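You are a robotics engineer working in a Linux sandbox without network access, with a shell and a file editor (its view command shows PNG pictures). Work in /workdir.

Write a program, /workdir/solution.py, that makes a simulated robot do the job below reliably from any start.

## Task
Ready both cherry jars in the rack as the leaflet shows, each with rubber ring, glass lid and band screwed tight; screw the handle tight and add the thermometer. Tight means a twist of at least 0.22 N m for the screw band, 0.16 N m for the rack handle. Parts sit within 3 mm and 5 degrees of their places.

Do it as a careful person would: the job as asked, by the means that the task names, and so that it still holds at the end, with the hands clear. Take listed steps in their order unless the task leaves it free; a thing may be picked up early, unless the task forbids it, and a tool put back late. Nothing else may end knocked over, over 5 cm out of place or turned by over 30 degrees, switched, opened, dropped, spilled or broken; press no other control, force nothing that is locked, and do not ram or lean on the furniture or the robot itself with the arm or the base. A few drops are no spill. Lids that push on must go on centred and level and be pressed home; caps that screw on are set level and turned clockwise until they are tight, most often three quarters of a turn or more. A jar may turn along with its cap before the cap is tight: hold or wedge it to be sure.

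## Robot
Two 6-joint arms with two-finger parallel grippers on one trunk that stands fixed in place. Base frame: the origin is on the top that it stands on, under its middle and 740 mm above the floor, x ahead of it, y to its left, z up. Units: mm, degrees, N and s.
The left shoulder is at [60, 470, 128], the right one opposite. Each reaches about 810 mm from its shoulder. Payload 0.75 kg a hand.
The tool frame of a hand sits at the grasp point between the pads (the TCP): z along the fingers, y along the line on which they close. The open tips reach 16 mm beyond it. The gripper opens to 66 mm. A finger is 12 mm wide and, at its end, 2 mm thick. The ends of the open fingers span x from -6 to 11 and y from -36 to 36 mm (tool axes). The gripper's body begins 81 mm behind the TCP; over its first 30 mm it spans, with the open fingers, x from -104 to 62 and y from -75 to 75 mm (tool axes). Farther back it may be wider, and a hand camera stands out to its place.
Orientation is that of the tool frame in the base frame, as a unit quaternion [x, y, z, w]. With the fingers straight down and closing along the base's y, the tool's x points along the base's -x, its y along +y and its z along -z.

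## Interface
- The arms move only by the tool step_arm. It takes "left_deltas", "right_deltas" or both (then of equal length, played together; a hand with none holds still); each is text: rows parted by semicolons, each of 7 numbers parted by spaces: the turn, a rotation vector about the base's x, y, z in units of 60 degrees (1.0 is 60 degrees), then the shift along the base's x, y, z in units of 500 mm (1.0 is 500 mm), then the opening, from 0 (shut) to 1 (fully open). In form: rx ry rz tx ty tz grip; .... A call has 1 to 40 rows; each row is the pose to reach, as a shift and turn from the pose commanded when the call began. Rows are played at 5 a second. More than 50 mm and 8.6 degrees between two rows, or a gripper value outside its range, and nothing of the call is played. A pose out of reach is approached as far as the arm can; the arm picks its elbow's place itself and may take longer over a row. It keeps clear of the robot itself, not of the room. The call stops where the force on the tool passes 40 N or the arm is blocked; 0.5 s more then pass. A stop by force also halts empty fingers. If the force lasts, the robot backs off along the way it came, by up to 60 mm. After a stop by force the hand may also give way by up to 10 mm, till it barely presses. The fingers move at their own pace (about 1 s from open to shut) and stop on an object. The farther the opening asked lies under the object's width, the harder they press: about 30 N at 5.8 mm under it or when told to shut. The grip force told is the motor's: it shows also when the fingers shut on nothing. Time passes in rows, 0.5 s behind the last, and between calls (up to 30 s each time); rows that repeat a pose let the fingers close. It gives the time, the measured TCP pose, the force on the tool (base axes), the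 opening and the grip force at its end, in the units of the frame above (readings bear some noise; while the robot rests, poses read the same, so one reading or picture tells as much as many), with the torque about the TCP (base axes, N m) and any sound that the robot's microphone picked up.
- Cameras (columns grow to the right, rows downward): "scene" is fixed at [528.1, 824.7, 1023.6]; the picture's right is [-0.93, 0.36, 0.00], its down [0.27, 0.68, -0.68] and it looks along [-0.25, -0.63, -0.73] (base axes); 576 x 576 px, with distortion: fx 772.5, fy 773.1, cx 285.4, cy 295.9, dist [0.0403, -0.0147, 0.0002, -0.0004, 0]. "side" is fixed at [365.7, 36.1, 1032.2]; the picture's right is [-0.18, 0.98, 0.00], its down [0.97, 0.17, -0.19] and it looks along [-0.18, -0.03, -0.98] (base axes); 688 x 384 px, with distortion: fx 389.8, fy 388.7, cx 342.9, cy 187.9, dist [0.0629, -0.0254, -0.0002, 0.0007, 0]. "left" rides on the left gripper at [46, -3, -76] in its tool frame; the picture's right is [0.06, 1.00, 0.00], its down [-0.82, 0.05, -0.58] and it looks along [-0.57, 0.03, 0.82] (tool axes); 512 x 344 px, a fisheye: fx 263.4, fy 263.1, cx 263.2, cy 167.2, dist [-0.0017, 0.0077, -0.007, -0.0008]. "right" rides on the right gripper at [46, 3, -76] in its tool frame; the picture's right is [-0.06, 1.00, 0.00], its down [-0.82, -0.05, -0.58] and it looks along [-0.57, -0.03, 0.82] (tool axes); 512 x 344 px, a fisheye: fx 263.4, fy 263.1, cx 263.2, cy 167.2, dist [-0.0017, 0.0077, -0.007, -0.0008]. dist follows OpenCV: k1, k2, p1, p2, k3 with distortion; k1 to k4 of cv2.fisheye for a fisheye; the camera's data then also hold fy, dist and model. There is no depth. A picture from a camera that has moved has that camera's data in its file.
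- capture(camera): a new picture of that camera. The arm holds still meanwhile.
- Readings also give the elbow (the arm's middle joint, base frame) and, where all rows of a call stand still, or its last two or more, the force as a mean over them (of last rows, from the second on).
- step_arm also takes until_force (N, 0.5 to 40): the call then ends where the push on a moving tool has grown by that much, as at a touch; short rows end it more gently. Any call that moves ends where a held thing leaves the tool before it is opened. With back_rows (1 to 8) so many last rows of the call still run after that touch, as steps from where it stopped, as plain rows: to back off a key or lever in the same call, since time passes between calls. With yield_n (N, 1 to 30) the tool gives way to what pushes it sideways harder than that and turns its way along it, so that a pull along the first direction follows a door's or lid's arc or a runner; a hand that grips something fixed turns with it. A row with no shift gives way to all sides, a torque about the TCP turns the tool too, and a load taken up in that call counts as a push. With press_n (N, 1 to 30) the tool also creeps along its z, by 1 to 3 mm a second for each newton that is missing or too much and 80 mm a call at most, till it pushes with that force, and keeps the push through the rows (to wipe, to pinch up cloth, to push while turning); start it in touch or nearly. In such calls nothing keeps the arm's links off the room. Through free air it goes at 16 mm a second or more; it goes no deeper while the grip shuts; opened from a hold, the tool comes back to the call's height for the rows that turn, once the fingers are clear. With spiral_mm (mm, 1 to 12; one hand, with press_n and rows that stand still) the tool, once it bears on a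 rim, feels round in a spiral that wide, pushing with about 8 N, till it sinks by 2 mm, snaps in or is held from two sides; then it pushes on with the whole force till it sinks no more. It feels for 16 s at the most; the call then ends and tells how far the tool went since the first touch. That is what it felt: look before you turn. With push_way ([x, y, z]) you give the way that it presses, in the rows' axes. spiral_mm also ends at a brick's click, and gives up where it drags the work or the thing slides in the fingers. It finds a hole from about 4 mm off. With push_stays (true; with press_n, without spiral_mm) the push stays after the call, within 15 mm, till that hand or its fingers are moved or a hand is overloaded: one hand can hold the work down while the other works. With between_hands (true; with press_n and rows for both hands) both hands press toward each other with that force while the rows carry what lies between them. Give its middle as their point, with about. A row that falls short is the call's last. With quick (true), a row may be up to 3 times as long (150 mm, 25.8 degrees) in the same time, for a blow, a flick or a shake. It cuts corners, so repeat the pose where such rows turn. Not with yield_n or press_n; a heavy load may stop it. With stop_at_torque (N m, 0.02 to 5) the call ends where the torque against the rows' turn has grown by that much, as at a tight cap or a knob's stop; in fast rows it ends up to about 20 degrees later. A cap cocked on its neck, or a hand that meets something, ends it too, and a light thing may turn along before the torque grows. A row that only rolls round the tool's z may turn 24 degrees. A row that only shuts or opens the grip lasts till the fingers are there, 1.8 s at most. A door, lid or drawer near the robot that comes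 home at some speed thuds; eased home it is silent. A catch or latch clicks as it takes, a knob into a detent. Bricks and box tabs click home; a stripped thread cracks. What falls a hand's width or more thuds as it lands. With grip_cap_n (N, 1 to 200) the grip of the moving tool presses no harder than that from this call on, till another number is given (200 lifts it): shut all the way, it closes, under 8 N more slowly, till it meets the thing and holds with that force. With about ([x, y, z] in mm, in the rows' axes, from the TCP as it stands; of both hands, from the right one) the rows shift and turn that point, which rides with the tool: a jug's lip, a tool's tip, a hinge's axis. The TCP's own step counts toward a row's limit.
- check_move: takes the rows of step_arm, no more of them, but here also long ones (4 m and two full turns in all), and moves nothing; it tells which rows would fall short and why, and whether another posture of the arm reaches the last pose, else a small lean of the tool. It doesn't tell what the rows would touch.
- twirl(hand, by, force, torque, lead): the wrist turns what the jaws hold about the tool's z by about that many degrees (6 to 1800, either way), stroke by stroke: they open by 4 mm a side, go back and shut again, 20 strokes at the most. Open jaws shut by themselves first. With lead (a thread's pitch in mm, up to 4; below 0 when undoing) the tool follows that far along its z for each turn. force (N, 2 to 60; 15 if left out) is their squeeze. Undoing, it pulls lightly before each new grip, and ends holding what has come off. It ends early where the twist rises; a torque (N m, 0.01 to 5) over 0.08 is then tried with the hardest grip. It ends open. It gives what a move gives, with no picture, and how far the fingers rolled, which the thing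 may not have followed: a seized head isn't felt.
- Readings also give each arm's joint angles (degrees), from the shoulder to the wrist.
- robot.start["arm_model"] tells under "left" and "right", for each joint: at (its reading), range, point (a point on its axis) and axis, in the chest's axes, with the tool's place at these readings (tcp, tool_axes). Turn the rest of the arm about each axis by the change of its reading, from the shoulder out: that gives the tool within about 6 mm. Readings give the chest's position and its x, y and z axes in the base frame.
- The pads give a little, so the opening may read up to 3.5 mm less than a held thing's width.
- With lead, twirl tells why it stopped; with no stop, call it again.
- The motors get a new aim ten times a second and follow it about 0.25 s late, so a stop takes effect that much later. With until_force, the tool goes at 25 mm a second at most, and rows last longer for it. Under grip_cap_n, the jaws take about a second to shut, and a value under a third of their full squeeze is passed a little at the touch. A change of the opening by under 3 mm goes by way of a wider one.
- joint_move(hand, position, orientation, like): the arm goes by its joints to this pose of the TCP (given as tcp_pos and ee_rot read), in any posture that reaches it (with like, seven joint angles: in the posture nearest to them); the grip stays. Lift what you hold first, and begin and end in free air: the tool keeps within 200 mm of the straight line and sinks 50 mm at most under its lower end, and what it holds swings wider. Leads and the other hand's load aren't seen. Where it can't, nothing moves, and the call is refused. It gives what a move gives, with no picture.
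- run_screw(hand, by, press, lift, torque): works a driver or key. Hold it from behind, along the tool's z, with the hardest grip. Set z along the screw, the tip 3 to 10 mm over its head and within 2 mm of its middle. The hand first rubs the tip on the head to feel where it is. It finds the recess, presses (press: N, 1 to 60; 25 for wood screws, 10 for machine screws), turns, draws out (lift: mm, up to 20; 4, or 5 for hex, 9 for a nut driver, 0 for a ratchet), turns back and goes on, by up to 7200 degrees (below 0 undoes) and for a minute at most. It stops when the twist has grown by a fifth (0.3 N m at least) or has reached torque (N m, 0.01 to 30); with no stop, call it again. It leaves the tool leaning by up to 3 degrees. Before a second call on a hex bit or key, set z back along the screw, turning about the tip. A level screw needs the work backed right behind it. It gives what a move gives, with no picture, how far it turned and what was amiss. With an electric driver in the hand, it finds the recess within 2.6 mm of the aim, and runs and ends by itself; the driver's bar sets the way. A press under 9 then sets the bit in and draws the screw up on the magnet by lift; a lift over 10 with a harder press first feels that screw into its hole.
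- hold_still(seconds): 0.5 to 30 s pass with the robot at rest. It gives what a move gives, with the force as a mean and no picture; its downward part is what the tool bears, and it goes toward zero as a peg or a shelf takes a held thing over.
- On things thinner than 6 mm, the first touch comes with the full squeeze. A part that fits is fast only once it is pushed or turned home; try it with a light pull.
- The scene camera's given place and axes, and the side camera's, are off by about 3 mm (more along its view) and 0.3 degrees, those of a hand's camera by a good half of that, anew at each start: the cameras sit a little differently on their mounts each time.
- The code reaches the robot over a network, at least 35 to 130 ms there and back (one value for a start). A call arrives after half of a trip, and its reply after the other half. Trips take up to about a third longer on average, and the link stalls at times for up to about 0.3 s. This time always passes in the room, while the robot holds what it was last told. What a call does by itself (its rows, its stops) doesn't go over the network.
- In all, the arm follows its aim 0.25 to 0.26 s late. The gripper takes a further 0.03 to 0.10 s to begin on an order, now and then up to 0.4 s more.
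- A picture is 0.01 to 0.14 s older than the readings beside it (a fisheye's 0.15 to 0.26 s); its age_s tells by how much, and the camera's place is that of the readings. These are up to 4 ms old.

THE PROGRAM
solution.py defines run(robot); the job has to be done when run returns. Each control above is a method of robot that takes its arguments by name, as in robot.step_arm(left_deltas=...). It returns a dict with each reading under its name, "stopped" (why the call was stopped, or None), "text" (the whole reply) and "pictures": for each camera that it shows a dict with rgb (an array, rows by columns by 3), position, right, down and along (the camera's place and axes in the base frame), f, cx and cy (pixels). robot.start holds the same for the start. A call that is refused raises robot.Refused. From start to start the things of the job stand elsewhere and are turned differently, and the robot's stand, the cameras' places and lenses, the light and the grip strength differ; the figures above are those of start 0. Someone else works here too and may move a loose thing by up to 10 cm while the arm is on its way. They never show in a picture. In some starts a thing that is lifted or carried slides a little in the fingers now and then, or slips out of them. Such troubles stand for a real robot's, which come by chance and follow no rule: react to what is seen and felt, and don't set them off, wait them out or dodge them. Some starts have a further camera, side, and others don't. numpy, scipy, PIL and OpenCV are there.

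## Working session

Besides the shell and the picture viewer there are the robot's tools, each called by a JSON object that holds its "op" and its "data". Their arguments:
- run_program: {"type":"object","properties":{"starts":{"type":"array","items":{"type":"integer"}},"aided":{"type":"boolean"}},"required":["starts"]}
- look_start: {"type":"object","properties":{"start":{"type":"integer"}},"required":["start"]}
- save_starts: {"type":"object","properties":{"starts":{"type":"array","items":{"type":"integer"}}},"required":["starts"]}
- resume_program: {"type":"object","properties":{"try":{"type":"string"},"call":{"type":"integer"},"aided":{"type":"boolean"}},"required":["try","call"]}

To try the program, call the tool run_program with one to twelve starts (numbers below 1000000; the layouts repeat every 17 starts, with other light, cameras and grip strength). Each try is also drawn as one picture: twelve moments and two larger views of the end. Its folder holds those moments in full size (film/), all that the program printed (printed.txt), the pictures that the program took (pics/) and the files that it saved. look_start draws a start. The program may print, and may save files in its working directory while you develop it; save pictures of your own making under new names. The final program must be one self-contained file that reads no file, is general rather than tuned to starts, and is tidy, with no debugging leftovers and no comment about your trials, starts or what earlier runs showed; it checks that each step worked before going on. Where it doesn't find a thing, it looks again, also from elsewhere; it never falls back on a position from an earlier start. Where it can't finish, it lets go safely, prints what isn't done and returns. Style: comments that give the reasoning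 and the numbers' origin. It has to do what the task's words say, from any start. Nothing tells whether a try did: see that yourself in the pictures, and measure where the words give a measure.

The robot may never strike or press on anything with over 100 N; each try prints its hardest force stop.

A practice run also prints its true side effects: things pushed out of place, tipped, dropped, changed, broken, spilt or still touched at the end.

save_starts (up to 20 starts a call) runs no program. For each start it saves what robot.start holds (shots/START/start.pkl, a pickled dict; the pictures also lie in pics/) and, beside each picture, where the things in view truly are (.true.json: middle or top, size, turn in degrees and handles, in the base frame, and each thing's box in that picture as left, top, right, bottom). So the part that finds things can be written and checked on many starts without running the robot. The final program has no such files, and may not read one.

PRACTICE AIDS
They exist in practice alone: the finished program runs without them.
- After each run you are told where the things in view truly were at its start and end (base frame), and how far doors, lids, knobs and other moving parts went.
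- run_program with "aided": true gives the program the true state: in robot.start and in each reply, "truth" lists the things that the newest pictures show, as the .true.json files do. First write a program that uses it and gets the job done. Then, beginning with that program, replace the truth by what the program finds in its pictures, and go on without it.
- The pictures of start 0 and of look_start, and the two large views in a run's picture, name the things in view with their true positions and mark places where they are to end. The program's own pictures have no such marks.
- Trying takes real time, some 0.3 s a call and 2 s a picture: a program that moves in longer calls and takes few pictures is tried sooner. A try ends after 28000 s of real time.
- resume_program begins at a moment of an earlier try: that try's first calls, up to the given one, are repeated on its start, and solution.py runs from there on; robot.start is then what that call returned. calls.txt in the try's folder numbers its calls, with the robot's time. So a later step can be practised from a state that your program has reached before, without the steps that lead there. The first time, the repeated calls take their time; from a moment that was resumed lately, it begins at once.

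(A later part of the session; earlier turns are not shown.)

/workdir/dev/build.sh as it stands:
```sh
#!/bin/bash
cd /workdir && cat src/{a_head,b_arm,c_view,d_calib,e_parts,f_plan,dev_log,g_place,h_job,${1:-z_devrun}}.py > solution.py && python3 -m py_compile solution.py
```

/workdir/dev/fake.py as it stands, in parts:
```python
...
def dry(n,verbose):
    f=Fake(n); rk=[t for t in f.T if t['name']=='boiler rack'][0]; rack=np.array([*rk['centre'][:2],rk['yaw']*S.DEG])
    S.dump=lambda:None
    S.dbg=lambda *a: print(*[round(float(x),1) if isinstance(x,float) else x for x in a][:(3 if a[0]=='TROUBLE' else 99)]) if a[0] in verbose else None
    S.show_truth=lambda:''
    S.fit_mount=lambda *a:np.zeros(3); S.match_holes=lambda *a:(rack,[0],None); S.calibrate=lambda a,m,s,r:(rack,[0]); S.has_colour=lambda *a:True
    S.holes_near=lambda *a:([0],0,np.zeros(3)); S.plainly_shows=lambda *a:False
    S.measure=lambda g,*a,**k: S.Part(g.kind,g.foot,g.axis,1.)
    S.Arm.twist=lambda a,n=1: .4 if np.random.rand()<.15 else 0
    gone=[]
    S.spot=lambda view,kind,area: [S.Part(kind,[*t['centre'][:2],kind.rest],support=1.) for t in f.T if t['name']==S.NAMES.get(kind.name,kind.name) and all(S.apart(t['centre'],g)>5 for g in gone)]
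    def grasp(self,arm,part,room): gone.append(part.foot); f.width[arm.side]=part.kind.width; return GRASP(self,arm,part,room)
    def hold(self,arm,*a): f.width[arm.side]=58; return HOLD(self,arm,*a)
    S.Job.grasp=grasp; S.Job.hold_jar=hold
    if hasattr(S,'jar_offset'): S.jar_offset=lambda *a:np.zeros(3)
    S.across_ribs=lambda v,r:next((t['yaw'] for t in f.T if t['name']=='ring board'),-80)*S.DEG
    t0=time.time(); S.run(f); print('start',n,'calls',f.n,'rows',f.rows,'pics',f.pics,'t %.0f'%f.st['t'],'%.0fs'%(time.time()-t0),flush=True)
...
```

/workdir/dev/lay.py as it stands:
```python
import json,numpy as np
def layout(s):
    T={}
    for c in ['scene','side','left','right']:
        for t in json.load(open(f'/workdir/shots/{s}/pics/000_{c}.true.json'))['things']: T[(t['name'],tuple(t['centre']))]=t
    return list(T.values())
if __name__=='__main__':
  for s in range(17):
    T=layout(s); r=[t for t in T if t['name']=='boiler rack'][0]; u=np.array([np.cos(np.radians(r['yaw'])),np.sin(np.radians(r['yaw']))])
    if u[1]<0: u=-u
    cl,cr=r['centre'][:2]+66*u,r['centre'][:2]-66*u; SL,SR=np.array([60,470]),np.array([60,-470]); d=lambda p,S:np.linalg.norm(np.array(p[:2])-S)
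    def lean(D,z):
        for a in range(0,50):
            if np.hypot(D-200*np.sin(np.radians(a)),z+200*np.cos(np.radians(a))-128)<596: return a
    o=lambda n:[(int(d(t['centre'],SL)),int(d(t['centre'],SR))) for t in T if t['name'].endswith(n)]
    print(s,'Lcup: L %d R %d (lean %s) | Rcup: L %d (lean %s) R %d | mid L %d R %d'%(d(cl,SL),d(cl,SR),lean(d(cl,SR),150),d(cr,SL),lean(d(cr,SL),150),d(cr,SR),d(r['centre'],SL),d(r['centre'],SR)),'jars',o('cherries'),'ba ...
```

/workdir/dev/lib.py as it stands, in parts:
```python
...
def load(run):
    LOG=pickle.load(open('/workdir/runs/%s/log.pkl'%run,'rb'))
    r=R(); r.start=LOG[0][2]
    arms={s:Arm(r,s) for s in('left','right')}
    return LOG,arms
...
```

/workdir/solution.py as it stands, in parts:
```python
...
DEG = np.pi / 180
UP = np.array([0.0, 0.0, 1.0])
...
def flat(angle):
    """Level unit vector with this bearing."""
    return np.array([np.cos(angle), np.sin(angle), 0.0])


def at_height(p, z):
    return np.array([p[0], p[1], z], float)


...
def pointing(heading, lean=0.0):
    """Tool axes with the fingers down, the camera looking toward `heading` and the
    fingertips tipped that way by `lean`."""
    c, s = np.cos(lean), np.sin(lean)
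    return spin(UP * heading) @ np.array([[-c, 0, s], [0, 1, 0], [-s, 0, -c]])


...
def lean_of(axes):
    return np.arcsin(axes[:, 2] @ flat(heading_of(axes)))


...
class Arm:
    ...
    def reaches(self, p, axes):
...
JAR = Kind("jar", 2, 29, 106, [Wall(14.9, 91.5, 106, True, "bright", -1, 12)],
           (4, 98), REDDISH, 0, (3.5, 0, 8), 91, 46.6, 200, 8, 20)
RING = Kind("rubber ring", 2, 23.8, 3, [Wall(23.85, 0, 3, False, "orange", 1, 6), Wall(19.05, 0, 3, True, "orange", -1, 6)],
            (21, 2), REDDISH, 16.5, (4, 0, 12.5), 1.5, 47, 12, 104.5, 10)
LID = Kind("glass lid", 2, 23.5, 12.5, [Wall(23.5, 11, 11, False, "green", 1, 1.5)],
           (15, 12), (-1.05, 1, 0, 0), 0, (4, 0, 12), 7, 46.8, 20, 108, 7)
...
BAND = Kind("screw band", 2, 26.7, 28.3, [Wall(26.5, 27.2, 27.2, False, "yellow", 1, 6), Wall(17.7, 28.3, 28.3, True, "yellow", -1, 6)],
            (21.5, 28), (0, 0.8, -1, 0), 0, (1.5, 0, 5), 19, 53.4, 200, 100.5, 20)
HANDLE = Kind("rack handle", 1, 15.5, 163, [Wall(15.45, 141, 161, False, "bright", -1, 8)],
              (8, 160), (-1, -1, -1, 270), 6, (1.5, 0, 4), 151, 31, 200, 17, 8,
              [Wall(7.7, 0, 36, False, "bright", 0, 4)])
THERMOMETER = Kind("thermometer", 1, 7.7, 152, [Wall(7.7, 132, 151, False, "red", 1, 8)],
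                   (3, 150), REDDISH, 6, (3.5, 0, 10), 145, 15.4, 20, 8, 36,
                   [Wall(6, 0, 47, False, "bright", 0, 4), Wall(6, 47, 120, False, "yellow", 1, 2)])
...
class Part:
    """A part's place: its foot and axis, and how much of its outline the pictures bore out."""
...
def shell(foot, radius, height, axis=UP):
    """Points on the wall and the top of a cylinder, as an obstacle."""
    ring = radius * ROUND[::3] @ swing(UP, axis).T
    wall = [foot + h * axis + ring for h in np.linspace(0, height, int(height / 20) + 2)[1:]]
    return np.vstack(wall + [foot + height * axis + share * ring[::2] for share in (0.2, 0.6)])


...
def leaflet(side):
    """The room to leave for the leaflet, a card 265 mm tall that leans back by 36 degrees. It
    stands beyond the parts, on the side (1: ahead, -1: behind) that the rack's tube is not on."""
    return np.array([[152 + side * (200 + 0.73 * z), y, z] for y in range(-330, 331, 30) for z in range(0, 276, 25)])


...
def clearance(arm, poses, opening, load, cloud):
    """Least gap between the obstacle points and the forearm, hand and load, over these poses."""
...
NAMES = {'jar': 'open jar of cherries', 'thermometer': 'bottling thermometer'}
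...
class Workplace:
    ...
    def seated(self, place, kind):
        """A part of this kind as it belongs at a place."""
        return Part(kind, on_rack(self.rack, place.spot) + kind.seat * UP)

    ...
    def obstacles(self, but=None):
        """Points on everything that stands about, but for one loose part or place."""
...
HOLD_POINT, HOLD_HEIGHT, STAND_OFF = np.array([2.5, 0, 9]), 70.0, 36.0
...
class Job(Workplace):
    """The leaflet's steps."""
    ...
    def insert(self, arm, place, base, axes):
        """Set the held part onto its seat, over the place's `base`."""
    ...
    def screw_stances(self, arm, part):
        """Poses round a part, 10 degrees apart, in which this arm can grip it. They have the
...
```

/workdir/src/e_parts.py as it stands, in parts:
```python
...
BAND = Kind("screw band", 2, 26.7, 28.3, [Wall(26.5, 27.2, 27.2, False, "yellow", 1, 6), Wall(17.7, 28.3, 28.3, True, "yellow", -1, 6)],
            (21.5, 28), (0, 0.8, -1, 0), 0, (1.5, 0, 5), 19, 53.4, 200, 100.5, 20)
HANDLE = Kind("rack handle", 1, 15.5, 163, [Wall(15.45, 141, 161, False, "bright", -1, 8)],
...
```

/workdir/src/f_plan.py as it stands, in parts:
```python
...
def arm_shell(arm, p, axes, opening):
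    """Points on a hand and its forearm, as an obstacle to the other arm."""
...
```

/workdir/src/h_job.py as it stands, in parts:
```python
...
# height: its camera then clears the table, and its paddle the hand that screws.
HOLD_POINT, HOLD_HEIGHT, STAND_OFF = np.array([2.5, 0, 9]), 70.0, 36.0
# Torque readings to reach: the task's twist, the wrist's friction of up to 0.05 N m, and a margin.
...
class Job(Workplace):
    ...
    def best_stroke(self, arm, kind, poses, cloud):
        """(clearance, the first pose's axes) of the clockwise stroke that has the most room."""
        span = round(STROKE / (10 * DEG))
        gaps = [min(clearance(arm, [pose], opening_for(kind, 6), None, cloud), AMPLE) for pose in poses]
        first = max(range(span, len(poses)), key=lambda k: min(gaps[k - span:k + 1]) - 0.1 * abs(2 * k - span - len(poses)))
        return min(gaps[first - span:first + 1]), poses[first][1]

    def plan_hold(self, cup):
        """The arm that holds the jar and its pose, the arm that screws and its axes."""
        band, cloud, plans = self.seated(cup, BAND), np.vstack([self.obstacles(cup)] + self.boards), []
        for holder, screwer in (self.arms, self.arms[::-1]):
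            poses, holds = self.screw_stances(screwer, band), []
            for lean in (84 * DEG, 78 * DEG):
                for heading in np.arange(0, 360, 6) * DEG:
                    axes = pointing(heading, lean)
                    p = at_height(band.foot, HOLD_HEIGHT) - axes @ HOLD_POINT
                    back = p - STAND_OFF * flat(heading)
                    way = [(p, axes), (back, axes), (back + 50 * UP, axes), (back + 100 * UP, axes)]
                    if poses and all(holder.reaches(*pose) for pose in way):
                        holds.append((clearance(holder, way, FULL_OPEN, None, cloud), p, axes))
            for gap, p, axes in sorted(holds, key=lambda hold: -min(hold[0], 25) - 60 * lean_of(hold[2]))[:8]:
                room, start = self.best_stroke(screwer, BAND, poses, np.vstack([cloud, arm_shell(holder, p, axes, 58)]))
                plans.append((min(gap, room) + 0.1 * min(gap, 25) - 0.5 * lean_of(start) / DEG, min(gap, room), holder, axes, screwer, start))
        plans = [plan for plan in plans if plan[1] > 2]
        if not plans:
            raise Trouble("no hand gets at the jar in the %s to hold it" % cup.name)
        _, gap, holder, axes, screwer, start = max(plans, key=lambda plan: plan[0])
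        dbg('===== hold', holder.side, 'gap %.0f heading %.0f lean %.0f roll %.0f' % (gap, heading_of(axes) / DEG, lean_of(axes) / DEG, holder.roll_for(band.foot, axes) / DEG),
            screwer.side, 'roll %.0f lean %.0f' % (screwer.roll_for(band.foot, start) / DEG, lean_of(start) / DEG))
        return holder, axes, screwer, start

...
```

```bash
cd /workdir && sed -i 's/.4 if np.random.rand()<.15 else 0/.4 if n>1 or np.random.rand()<.15 else 0/' dev/fake.py && export OMP_NUM_THREADS=1 && (python3 dev/fake.py '=====,===== hold,===== handle,TROUBLE' 0 1 3 4 5 6 7 8 > /tmp/d1.txt 2>&1 & python3 dev/fake.py '=====,===== hold,===== handle,TROUBLE' 9 10 11 12 13 14 15 16 > /tmp/d2.txt 2>&1; wait); cat /tmp/d1.txt /tmp/d2.txt | grep -v '^===== [jrgst].* 0.0$' | cut -c1-150
```

```text
===== jar first cup right 80.5 10.0
===== rubber ring first cup right 80.5 10.0
===== hold right gap 14 heading -204 lean 84 roll 75 left roll 80 lean 0
===== hold left gap 14 heading -174 lean 84 roll -92 right roll -40 lean 0
===== handle left 16.0 0.0
start 0 calls 635 rows 2979 pics 105 t 1009 28s
===== jar first cup right 72.1 4.0
===== rubber ring first cup right 72.1 4.0
===== hold left gap 16 heading -132 lean 84 roll -65 right roll 20 lean 6
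===== hold right gap 14 heading -198 lean 84 roll 86 left roll 80 lean 0
===== handle left 16.0 0.0
===== thermometer tube left -30.5 4.0
start 1 calls 621 rows 2886 pics 104 t 981 32s
===== glass lid second cup left -77.8 10.0
===== screw band second cup left -77.8 10.0
===== hold left gap 16 heading -150 lean 84 roll -76 right roll -10 lean 0
===== hold left gap 9 heading -156 lean 84 roll -78 right roll -10 lean 0
===== handle right 16.0 0.0
===== thermometer tube left -21.4 6.0
start 3 calls 635 rows 2932 pics 106 t 999 43s
===== glass lid second cup left -76.0 8.0
===== screw band second cup left -76.0 8.0
===== hold left gap 16 heading -132 lean 84 roll -64 right roll 10 lean 3
===== hold right gap 15 heading -252 lean 78 roll 37 left roll 30 lean 9
===== handle right 16.0 0.0
===== thermometer tube left -48.5 6.0
start 4 calls 740 rows 3365 pics 113 t 1154 48s
===== screw band second cup right 81.5 2.0
===== hold right gap 13 heading 30 lean 84 roll -44 left roll -40 lean 0
===== hold left gap 16 heading -132 lean 84 roll -53 right roll 10 lean 3
===== handle left 16.0 0.0
start 5 calls 635 rows 2994 pics 105 t 1012 54s
===== hold left gap 16 heading -144 lean 84 roll -66 right roll 0 lean 6
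===== hold left gap 14 heading -174 lean 84 roll -91 right roll -40 lean 0
===== handle left 16.0 0.0
start 6 calls 620 rows 2871 pics 104 t 977 48s
===== glass lid second cup right 75.8 8.0
===== screw band second cup right 75.8 6.0
===== hold left gap 16 heading -138 lean 84 roll -60 right roll 0 lean 0
===== hold right gap 13 heading -210 lean 84 roll 74 left roll 40 lean 24
===== rack handle stud left -80.3 6.0
===== handle right 16.0 0.0
===== thermometer tube left -126.0 22.0
start 7 calls 678 rows 3165 pics 106 t 1074 37s
===== jar first cup right 77.4 4.0
===== rubber ring first cup right 77.4 4.0
===== hold left gap 16 heading -126 lean 84 roll -53 right roll 20 lean 6
===== hold left gap 14 heading -168 lean 84 roll -89 right roll -30 lean 0
===== handle left 16.0 0.0
start 8 calls 590 rows 2718 pics 102 t 927 58s
===== jar first cup left -77.6 4.0
===== rubber ring first cup left -77.6 4.0
===== hold left gap 3 heading -138 lean 78 roll -60 right roll 10 lean 0
===== hold left gap 16 heading -126 lean 84 roll -50 right roll 10 lean 0
===== handle right 16.0 0.0
start 9 calls 693 rows 3139 pics 111 t 1078 34s
===== jar first cup left -78.8 12.0
===== rubber ring first cup left -78.8 12.0
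===== hold left gap 5 heading -138 lean 78 roll -59 right roll 10 lean 0
===== hold left gap 16 heading -126 lean 84 roll -46 right roll 10 lean 0
===== handle right 16.0 0.0
start 10 calls 620 rows 2895 pics 104 t 982 49s
===== jar first cup right 79.1 14.0
===== rubber ring first cup right 79.1 14.0
===== hold left gap 16 heading -126 lean 84 roll -53 right roll 20 lean 18
===== hold left gap 14 heading -168 lean 84 roll -91 right roll -30 lean 0
===== handle left 16.0 0.0
start 11 calls 586 rows 2763 pics 102 t 934 40s
===== hold right gap 13 heading 30 lean 84 roll -42 left roll -20 lean 3
===== hold left gap 16 heading -132 lean 84 roll -53 right roll 0 lean 0
===== handle left 16.0 0.0
start 12 calls 607 rows 2892 pics 103 t 973 68s
===== rubber ring first cup right 76.7 30.0
===== hold right gap 13 heading -222 lean 84 roll 61 left roll 40 lean 0
===== hold right gap 15 heading -216 lean 84 roll 66 left roll 60 lean 0
===== handle left 16.0 0.0
start 13 calls 607 rows 2716 pics 98 t 938 46s
===== jar first cup right 71.2 8.0
===== rubber ring first cup right 71.2 8.0
===== hold right gap 14 heading -222 lean 84 roll 67 left roll 50 lean 0
===== hold right gap 14 heading -198 lean 84 roll 88 left roll 80 lean 0
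===== handle left 16.0 0.0
start 14 calls 595 rows 2795 pics 102 t 946 36s
===== glass lid second cup left -81.4 10.0
===== screw band second cup left -81.4 12.0
===== hold left gap 16 heading -162 lean 84 roll -90 right roll -20 lean 0
===== hold right gap 13 heading -234 lean 78 roll 49 left roll 40 lean 15
===== rack handle stud left -77.0 2.0
===== handle right 16.0 0.0
===== thermometer tube left -33.7 16.0
start 15 calls 620 rows 2958 pics 104 t 995 38s
===== jar first cup right 83.0 12.0
===== rubber ring first cup right 83.0 12.0
===== hold left gap 16 heading -132 lean 84 roll -53 right roll 10 lean 18
===== hold right gap 16 heading -204 lean 84 roll 76 left roll 80 lean 0
===== handle left 16.0 0.0
start 16 calls 600 rows 2885 pics 103 t 967 30s
```

```bash
cd /workdir && cat > dev/hold2.py <<'EOF'
import sys,pickle; sys.path.insert(0,'/workdir'); sys.path.insert(0,'/workdir/dev')
from solution import *
from lay import layout
class R: pass
def setup(n):
    r=R(); r.start=pickle.load(open(f'/workdir/shots/{n}/start.pkl','rb')); j=Job(r); T=layout(n)
    rk=[t for t in T if t['name']=='boiler rack'][0]; j.rack=np.array([*rk['centre'][:2],rk['yaw']*DEG]); j.fixtures.append(leaflet(np.sign(-np.sin(j.rack[2]))))
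    for t in T:
        for k in (HANDLE,THERMOMETER):
            if t['name']==NAMES.get(k.name,k.name): j.loose.append(Part(k,at_height(t['centre'],6),support=2)); j.fixtures.append(shell(at_height(t['centre'],0),42,40))
        if t['name']=='rubber ring': j.boards.append(shell(at_height(t['centre'],0),48,17))
    for c in j.cups: c.parts=[JAR,RING,LID,BAND]
    return j
if __name__=='__main__':
  for n,k in eval(sys.argv[1]):
    j=setup(n); cup=j.cups[k]; band=j.seated(cup,BAND); cloud=np.vstack([j.obstacles(cup)]+j.boards)
    for H,S in (j.arms,j.arms[::-1]):
        ps=j.screw_stances(S,band); print(n,k,'H',H.side,'S lean',ps and round(lean_of(ps[0][1])/DEG),len(ps))
        for lean in (84,78):
            out=[]
            for h in range(0,360,6):
                axes=pointing(h*DEG,lean*DEG); p=at_height(band.foot,HOLD_HEIGHT)-axes@HOLD_POINT; back=p-STAND_OFF*flat(h*DEG)
                way=[(p,axes),(back,axes),(back+50*UP,axes),(back+100*UP,axes)]; g=clearance(H,way,66,None,cloud); ok=[H.reaches(*q) for q in way]
                if g>-3 and any(ok): out.append('%d:%d%s'%(h,g,'' if all(ok) else 'x'+''.join('01'[int(o)] for o in ok)))
            print('   ',lean,' '.join(out))
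EOF
python3 dev/hold2.py '[(9,0),(10,0),(7,1),(16,0),(11,0)]'
```

```text
9 0 H left S lean 0 29
    84 
    78 222:3
9 0 H right S lean 6 9
    84 18:7 24:12 30:20x1011 36:24x0011 42:28x0011 48:31x0001 54:33x0001 60:29x0001 90:2x0001
    78 12:-1 18:7 24:17 30:21 36:26 42:29x0011 48:32x0011 54:34x0011 60:32x0001 84:6x0001 90:3x0001
10 0 H left S lean 0 29
    84 228:5 234:-2
    78 216:1 222:8 228:5
10 0 H right S lean 15 9
    84 6:1 12:9 18:13 24:13 30:14x0011 36:19x0011 42:24x0011 48:27x0001 54:26x0001 60:18x0001 84:0x0001
    78 0:0 6:3 12:17 18:17 24:17 30:17 36:21x0011 42:25x0011 48:29x0011 54:30x0011 60:20x0001 66:11x0001 84:-1x0001
7 1 H left S lean 0 29
    84 204:5x1010 210:0
    78 204:7x1100 210:0
7 1 H right S lean 24 9
    84 42:3x0011 48:16x0001 54:23x0001 96:5x0001 102:4x0001 108:4x0011 114:4x0011 120:4x0011 126:4x0011 132:5 138:5 144:11 150:22 156:17 162:13 168:13 174:13 180:13x1110 186:13x1100 192:13x1000
    78 30:2 36:7x0011 42:16x0011 48:29x0011 54:24x0011 96:17x0011 102:15x0011 108:14x0011 114:14x0011 120:15x0011 126:14 132:14 138:15 144:18 150:23 156:18 162:17 168:17 174:17 180:17x1110 186:17x1100 192:17x1000 198:12x1000
16 0 H left S lean 18 11
    84 168:13x1000 174:13x1100 180:13x1110 186:13 192:13 198:13 204:18 210:22 216:26 222:30 228:32 234:34x0011 240:34x0011 246:34x0011 252:34x0011 258:32x0001 264:16x0001 270:6x0001 294:0x0001
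    78 162:13x1000 168:17x1100 174:17x1110 180:17 186:17 192:17 198:17 204:19 210:24 216:28 222:31 228:33 234:35 240:35x0011 246:35x0011 252:35x0011 258:36x0011 264:18x0011 270:9x0001 294:0x0001
16 0 H right S lean 0 29
    84 150:1 156:6 162:12x1110
    78 150:1 156:8 162:13x1110
11 0 H left S lean 18 9
    84 174:13x1000 180:13x1100 186:13x1110 192:13 198:18 204:22 210:26 216:30 222:32 228:34 234:34 240:34x0011 246:34x0011 252:37x0011 258:29x0011 264:21x0001 270:12x0001 276:3x0001
    78 168:17x1000 174:17x1000 180:17x1110 186:17 192:17 198:19 204:23 210:27 216:31 222:33 228:35 234:35 240:35 246:35 252:37x0011 258:30x0011 264:21x0011 270:12x0011 276:10x0001
11 0 H right S lean 0 29
    84 144:1 150:6 156:12x1110
    78 144:1 150:8 156:14x1110
```

```bash
cd /workdir && cat > /tmp/t.py <<'EOF'
import sys; sys.path.insert(0,'/workdir/dev')
from hold2 import *
for n,k,h,lean in ((9,0,24,84),(9,0,36,78),(10,0,24,84),(10,0,30,78)):
    j=setup(n); cup=j.cups[k]; band=j.seated(cup,BAND); cloud=np.vstack([j.obstacles(cup)]+j.boards); S,H=j.arms
    axes=pointing(h*DEG,lean*DEG); p=at_height(band.foot,HOLD_HEIGHT)-axes@HOLD_POINT; ps=j.screw_stances(S,band)
    hs=arm_shell(H,p,axes,58)
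    print(n,h,lean,[round(clearance(S,[q],65,None,cloud)) for q in ps],[round(clearance(S,[q],65,None,hs)) for q in ps], j.best_stroke(S,BAND,ps,np.vstack([cloud,hs]))[0])
    print(j.plan_hold(cup)[0].side)
EOF
python3 /tmp/t.py
```

```text
9 24 84 [44, 43, 45, 47, 48, 49, 50, 50, 50] [18, 15, 11, 11, 8, 7, 5, 6, 5] 4.803922282454222
-1 ===== hold left gap 3 heading -138 lean 78 roll -60 right roll 10 lean 0
left
9 36 78 [44, 43, 45, 47, 48, 49, 50, 50, 50] [13, 13, 8, 3, -3, -4, -6, -8, -8] -6.671406505895375
-1 ===== hold left gap 3 heading -138 lean 78 roll -60 right roll 10 lean 0
left
10 24 84 [41, 39, 39, 39, 39, 39, 39, 40, 40] [19, 17, 15, 12, 10, 6, 2, 0, 1] 1.3875421341500294
-1 ===== hold left gap 5 heading -138 lean 78 roll -59 right roll 10 lean 0
left
10 30 78 [41, 39, 39, 39, 39, 39, 39, 40, 40] [16, 14, 12, 4, 1, -5, -9, -11, -9] -9.136411489081032
-1 ===== hold left gap 5 heading -138 lean 78 roll -59 right roll 10 lean 0
left
```

```bash
cd /workdir && sed -i 's/0, (1.5, 0, 5), 19, 53.4, 200, 100.5, 20)/0, (1.5, 0, 7), 22, 53.4, 200, 100.5, 20)/' src/e_parts.py && sed -i 's/np.array(\[2.5, 0, 9\]), 70.0, 36.0/np.array([2.5, 0, 9]), 69.0, 36.0/; s/key=lambda hold: -min(hold\[0\], 25) - 60 \* lean_of(hold\[2\]))\[:8\]/key=lambda hold: -min(hold[0], 25) - 60 * lean_of(hold[2]))[:12]/' src/h_job.py && dev/build.sh && cat > /tmp/t.py <<'EOF'
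import sys; sys.path.insert(0,'/workdir/dev')
from hold2 import *
for n in range(17):
  for k in (0,1):
    j=setup(n); print(n,k,end=' '); j.plan_hold(j.cups[k])
EOF
python3 /tmp/t.py
```

```text
0 0 -1 ===== hold right gap 13 heading -204 lean 84 roll 75 left roll 80 lean 0
0 1 -1 ===== hold left gap 13 heading -174 lean 84 roll -92 right roll -40 lean 0
1 0 -1 ===== hold left gap 16 heading -132 lean 84 roll -65 right roll 30 lean 6
1 1 -1 ===== hold right gap 13 heading -198 lean 84 roll 86 left roll 80 lean 0
2 0 -1 ===== hold left gap 16 heading -150 lean 84 roll -76 right roll -10 lean 0
2 1 -1 ===== hold left gap 12 heading -156 lean 84 roll -79 right roll -10 lean 0
3 0 -1 ===== hold left gap 16 heading -132 lean 84 roll -58 right roll 10 lean 0
3 1 -1 ===== hold left gap 9 heading -156 lean 84 roll -78 right roll -10 lean 0
4 0 -1 ===== hold left gap 16 heading -132 lean 84 roll -64 right roll 10 lean 3
4 1 -1 ===== hold right gap 16 heading -252 lean 78 roll 37 left roll 30 lean 9
5 0 -1 ===== hold right gap 12 heading 30 lean 84 roll -44 left roll -40 lean 0
5 1 -1 ===== hold left gap 16 heading -132 lean 84 roll -53 right roll 10 lean 3
6 0 -1 ===== hold right gap 13 heading -204 lean 84 roll 75 left roll 80 lean 0
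6 1 -1 ===== hold left gap 13 heading -174 lean 84 roll -91 right roll -40 lean 0
7 0 -1 ===== hold left gap 16 heading -132 lean 84 roll -54 right roll 10 lean 0
7 1 -1 ===== hold right gap 15 heading -210 lean 84 roll 74 left roll 40 lean 24
8 0 -1 ===== hold left gap 16 heading -132 lean 84 roll -59 right roll 20 lean 6
8 1 -1 ===== hold left gap 13 heading -168 lean 84 roll -89 right roll -30 lean 0
9 0 -1 ===== hold right gap 7 heading 24 lean 84 roll -49 left roll 30 lean 6
9 1 -1 ===== hold left gap 16 heading -126 lean 84 roll -50 right roll 10 lean 0
10 0 -1 ===== hold left gap 7 heading -138 lean 78 roll -59 right roll 10 lean 0
10 1 -1 ===== hold left gap 16 heading -132 lean 84 roll -52 right roll 0 lean 0
11 0 -1 ===== hold left gap 16 heading -138 lean 84 roll -65 right roll 20 lean 18
11 1 -1 ===== hold left gap 13 heading -168 lean 84 roll -91 right roll -30 lean 0
12 0 -1 ===== hold right gap 12 heading 30 lean 84 roll -42 left roll -20 lean 3
12 1 -1 ===== hold left gap 16 heading -126 lean 84 roll -47 right roll 10 lean 0
13 0 -1 ===== hold right gap 12 heading -222 lean 84 roll 61 left roll 40 lean 0
13 1 -1 ===== hold right gap 16 heading -216 lean 84 roll 66 left roll 50 lean 0
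14 0 -1 ===== hold right gap 13 heading -222 lean 84 roll 67 left roll 50 lean 0
14 1 -1 ===== hold right gap 13 heading -198 lean 84 roll 88 left roll 70 lean 0
15 0 -1 ===== hold left gap 16 heading -162 lean 84 roll -90 right roll -20 lean 0
15 1 -1 ===== hold right gap 16 heading -234 lean 78 roll 49 left roll 40 lean 15
16 0 -1 ===== hold left gap 16 heading -132 lean 84 roll -53 right roll 20 lean 15
16 1 -1 ===== hold right gap 16 heading -204 lean 84 roll 76 left roll 80 lean 0
```

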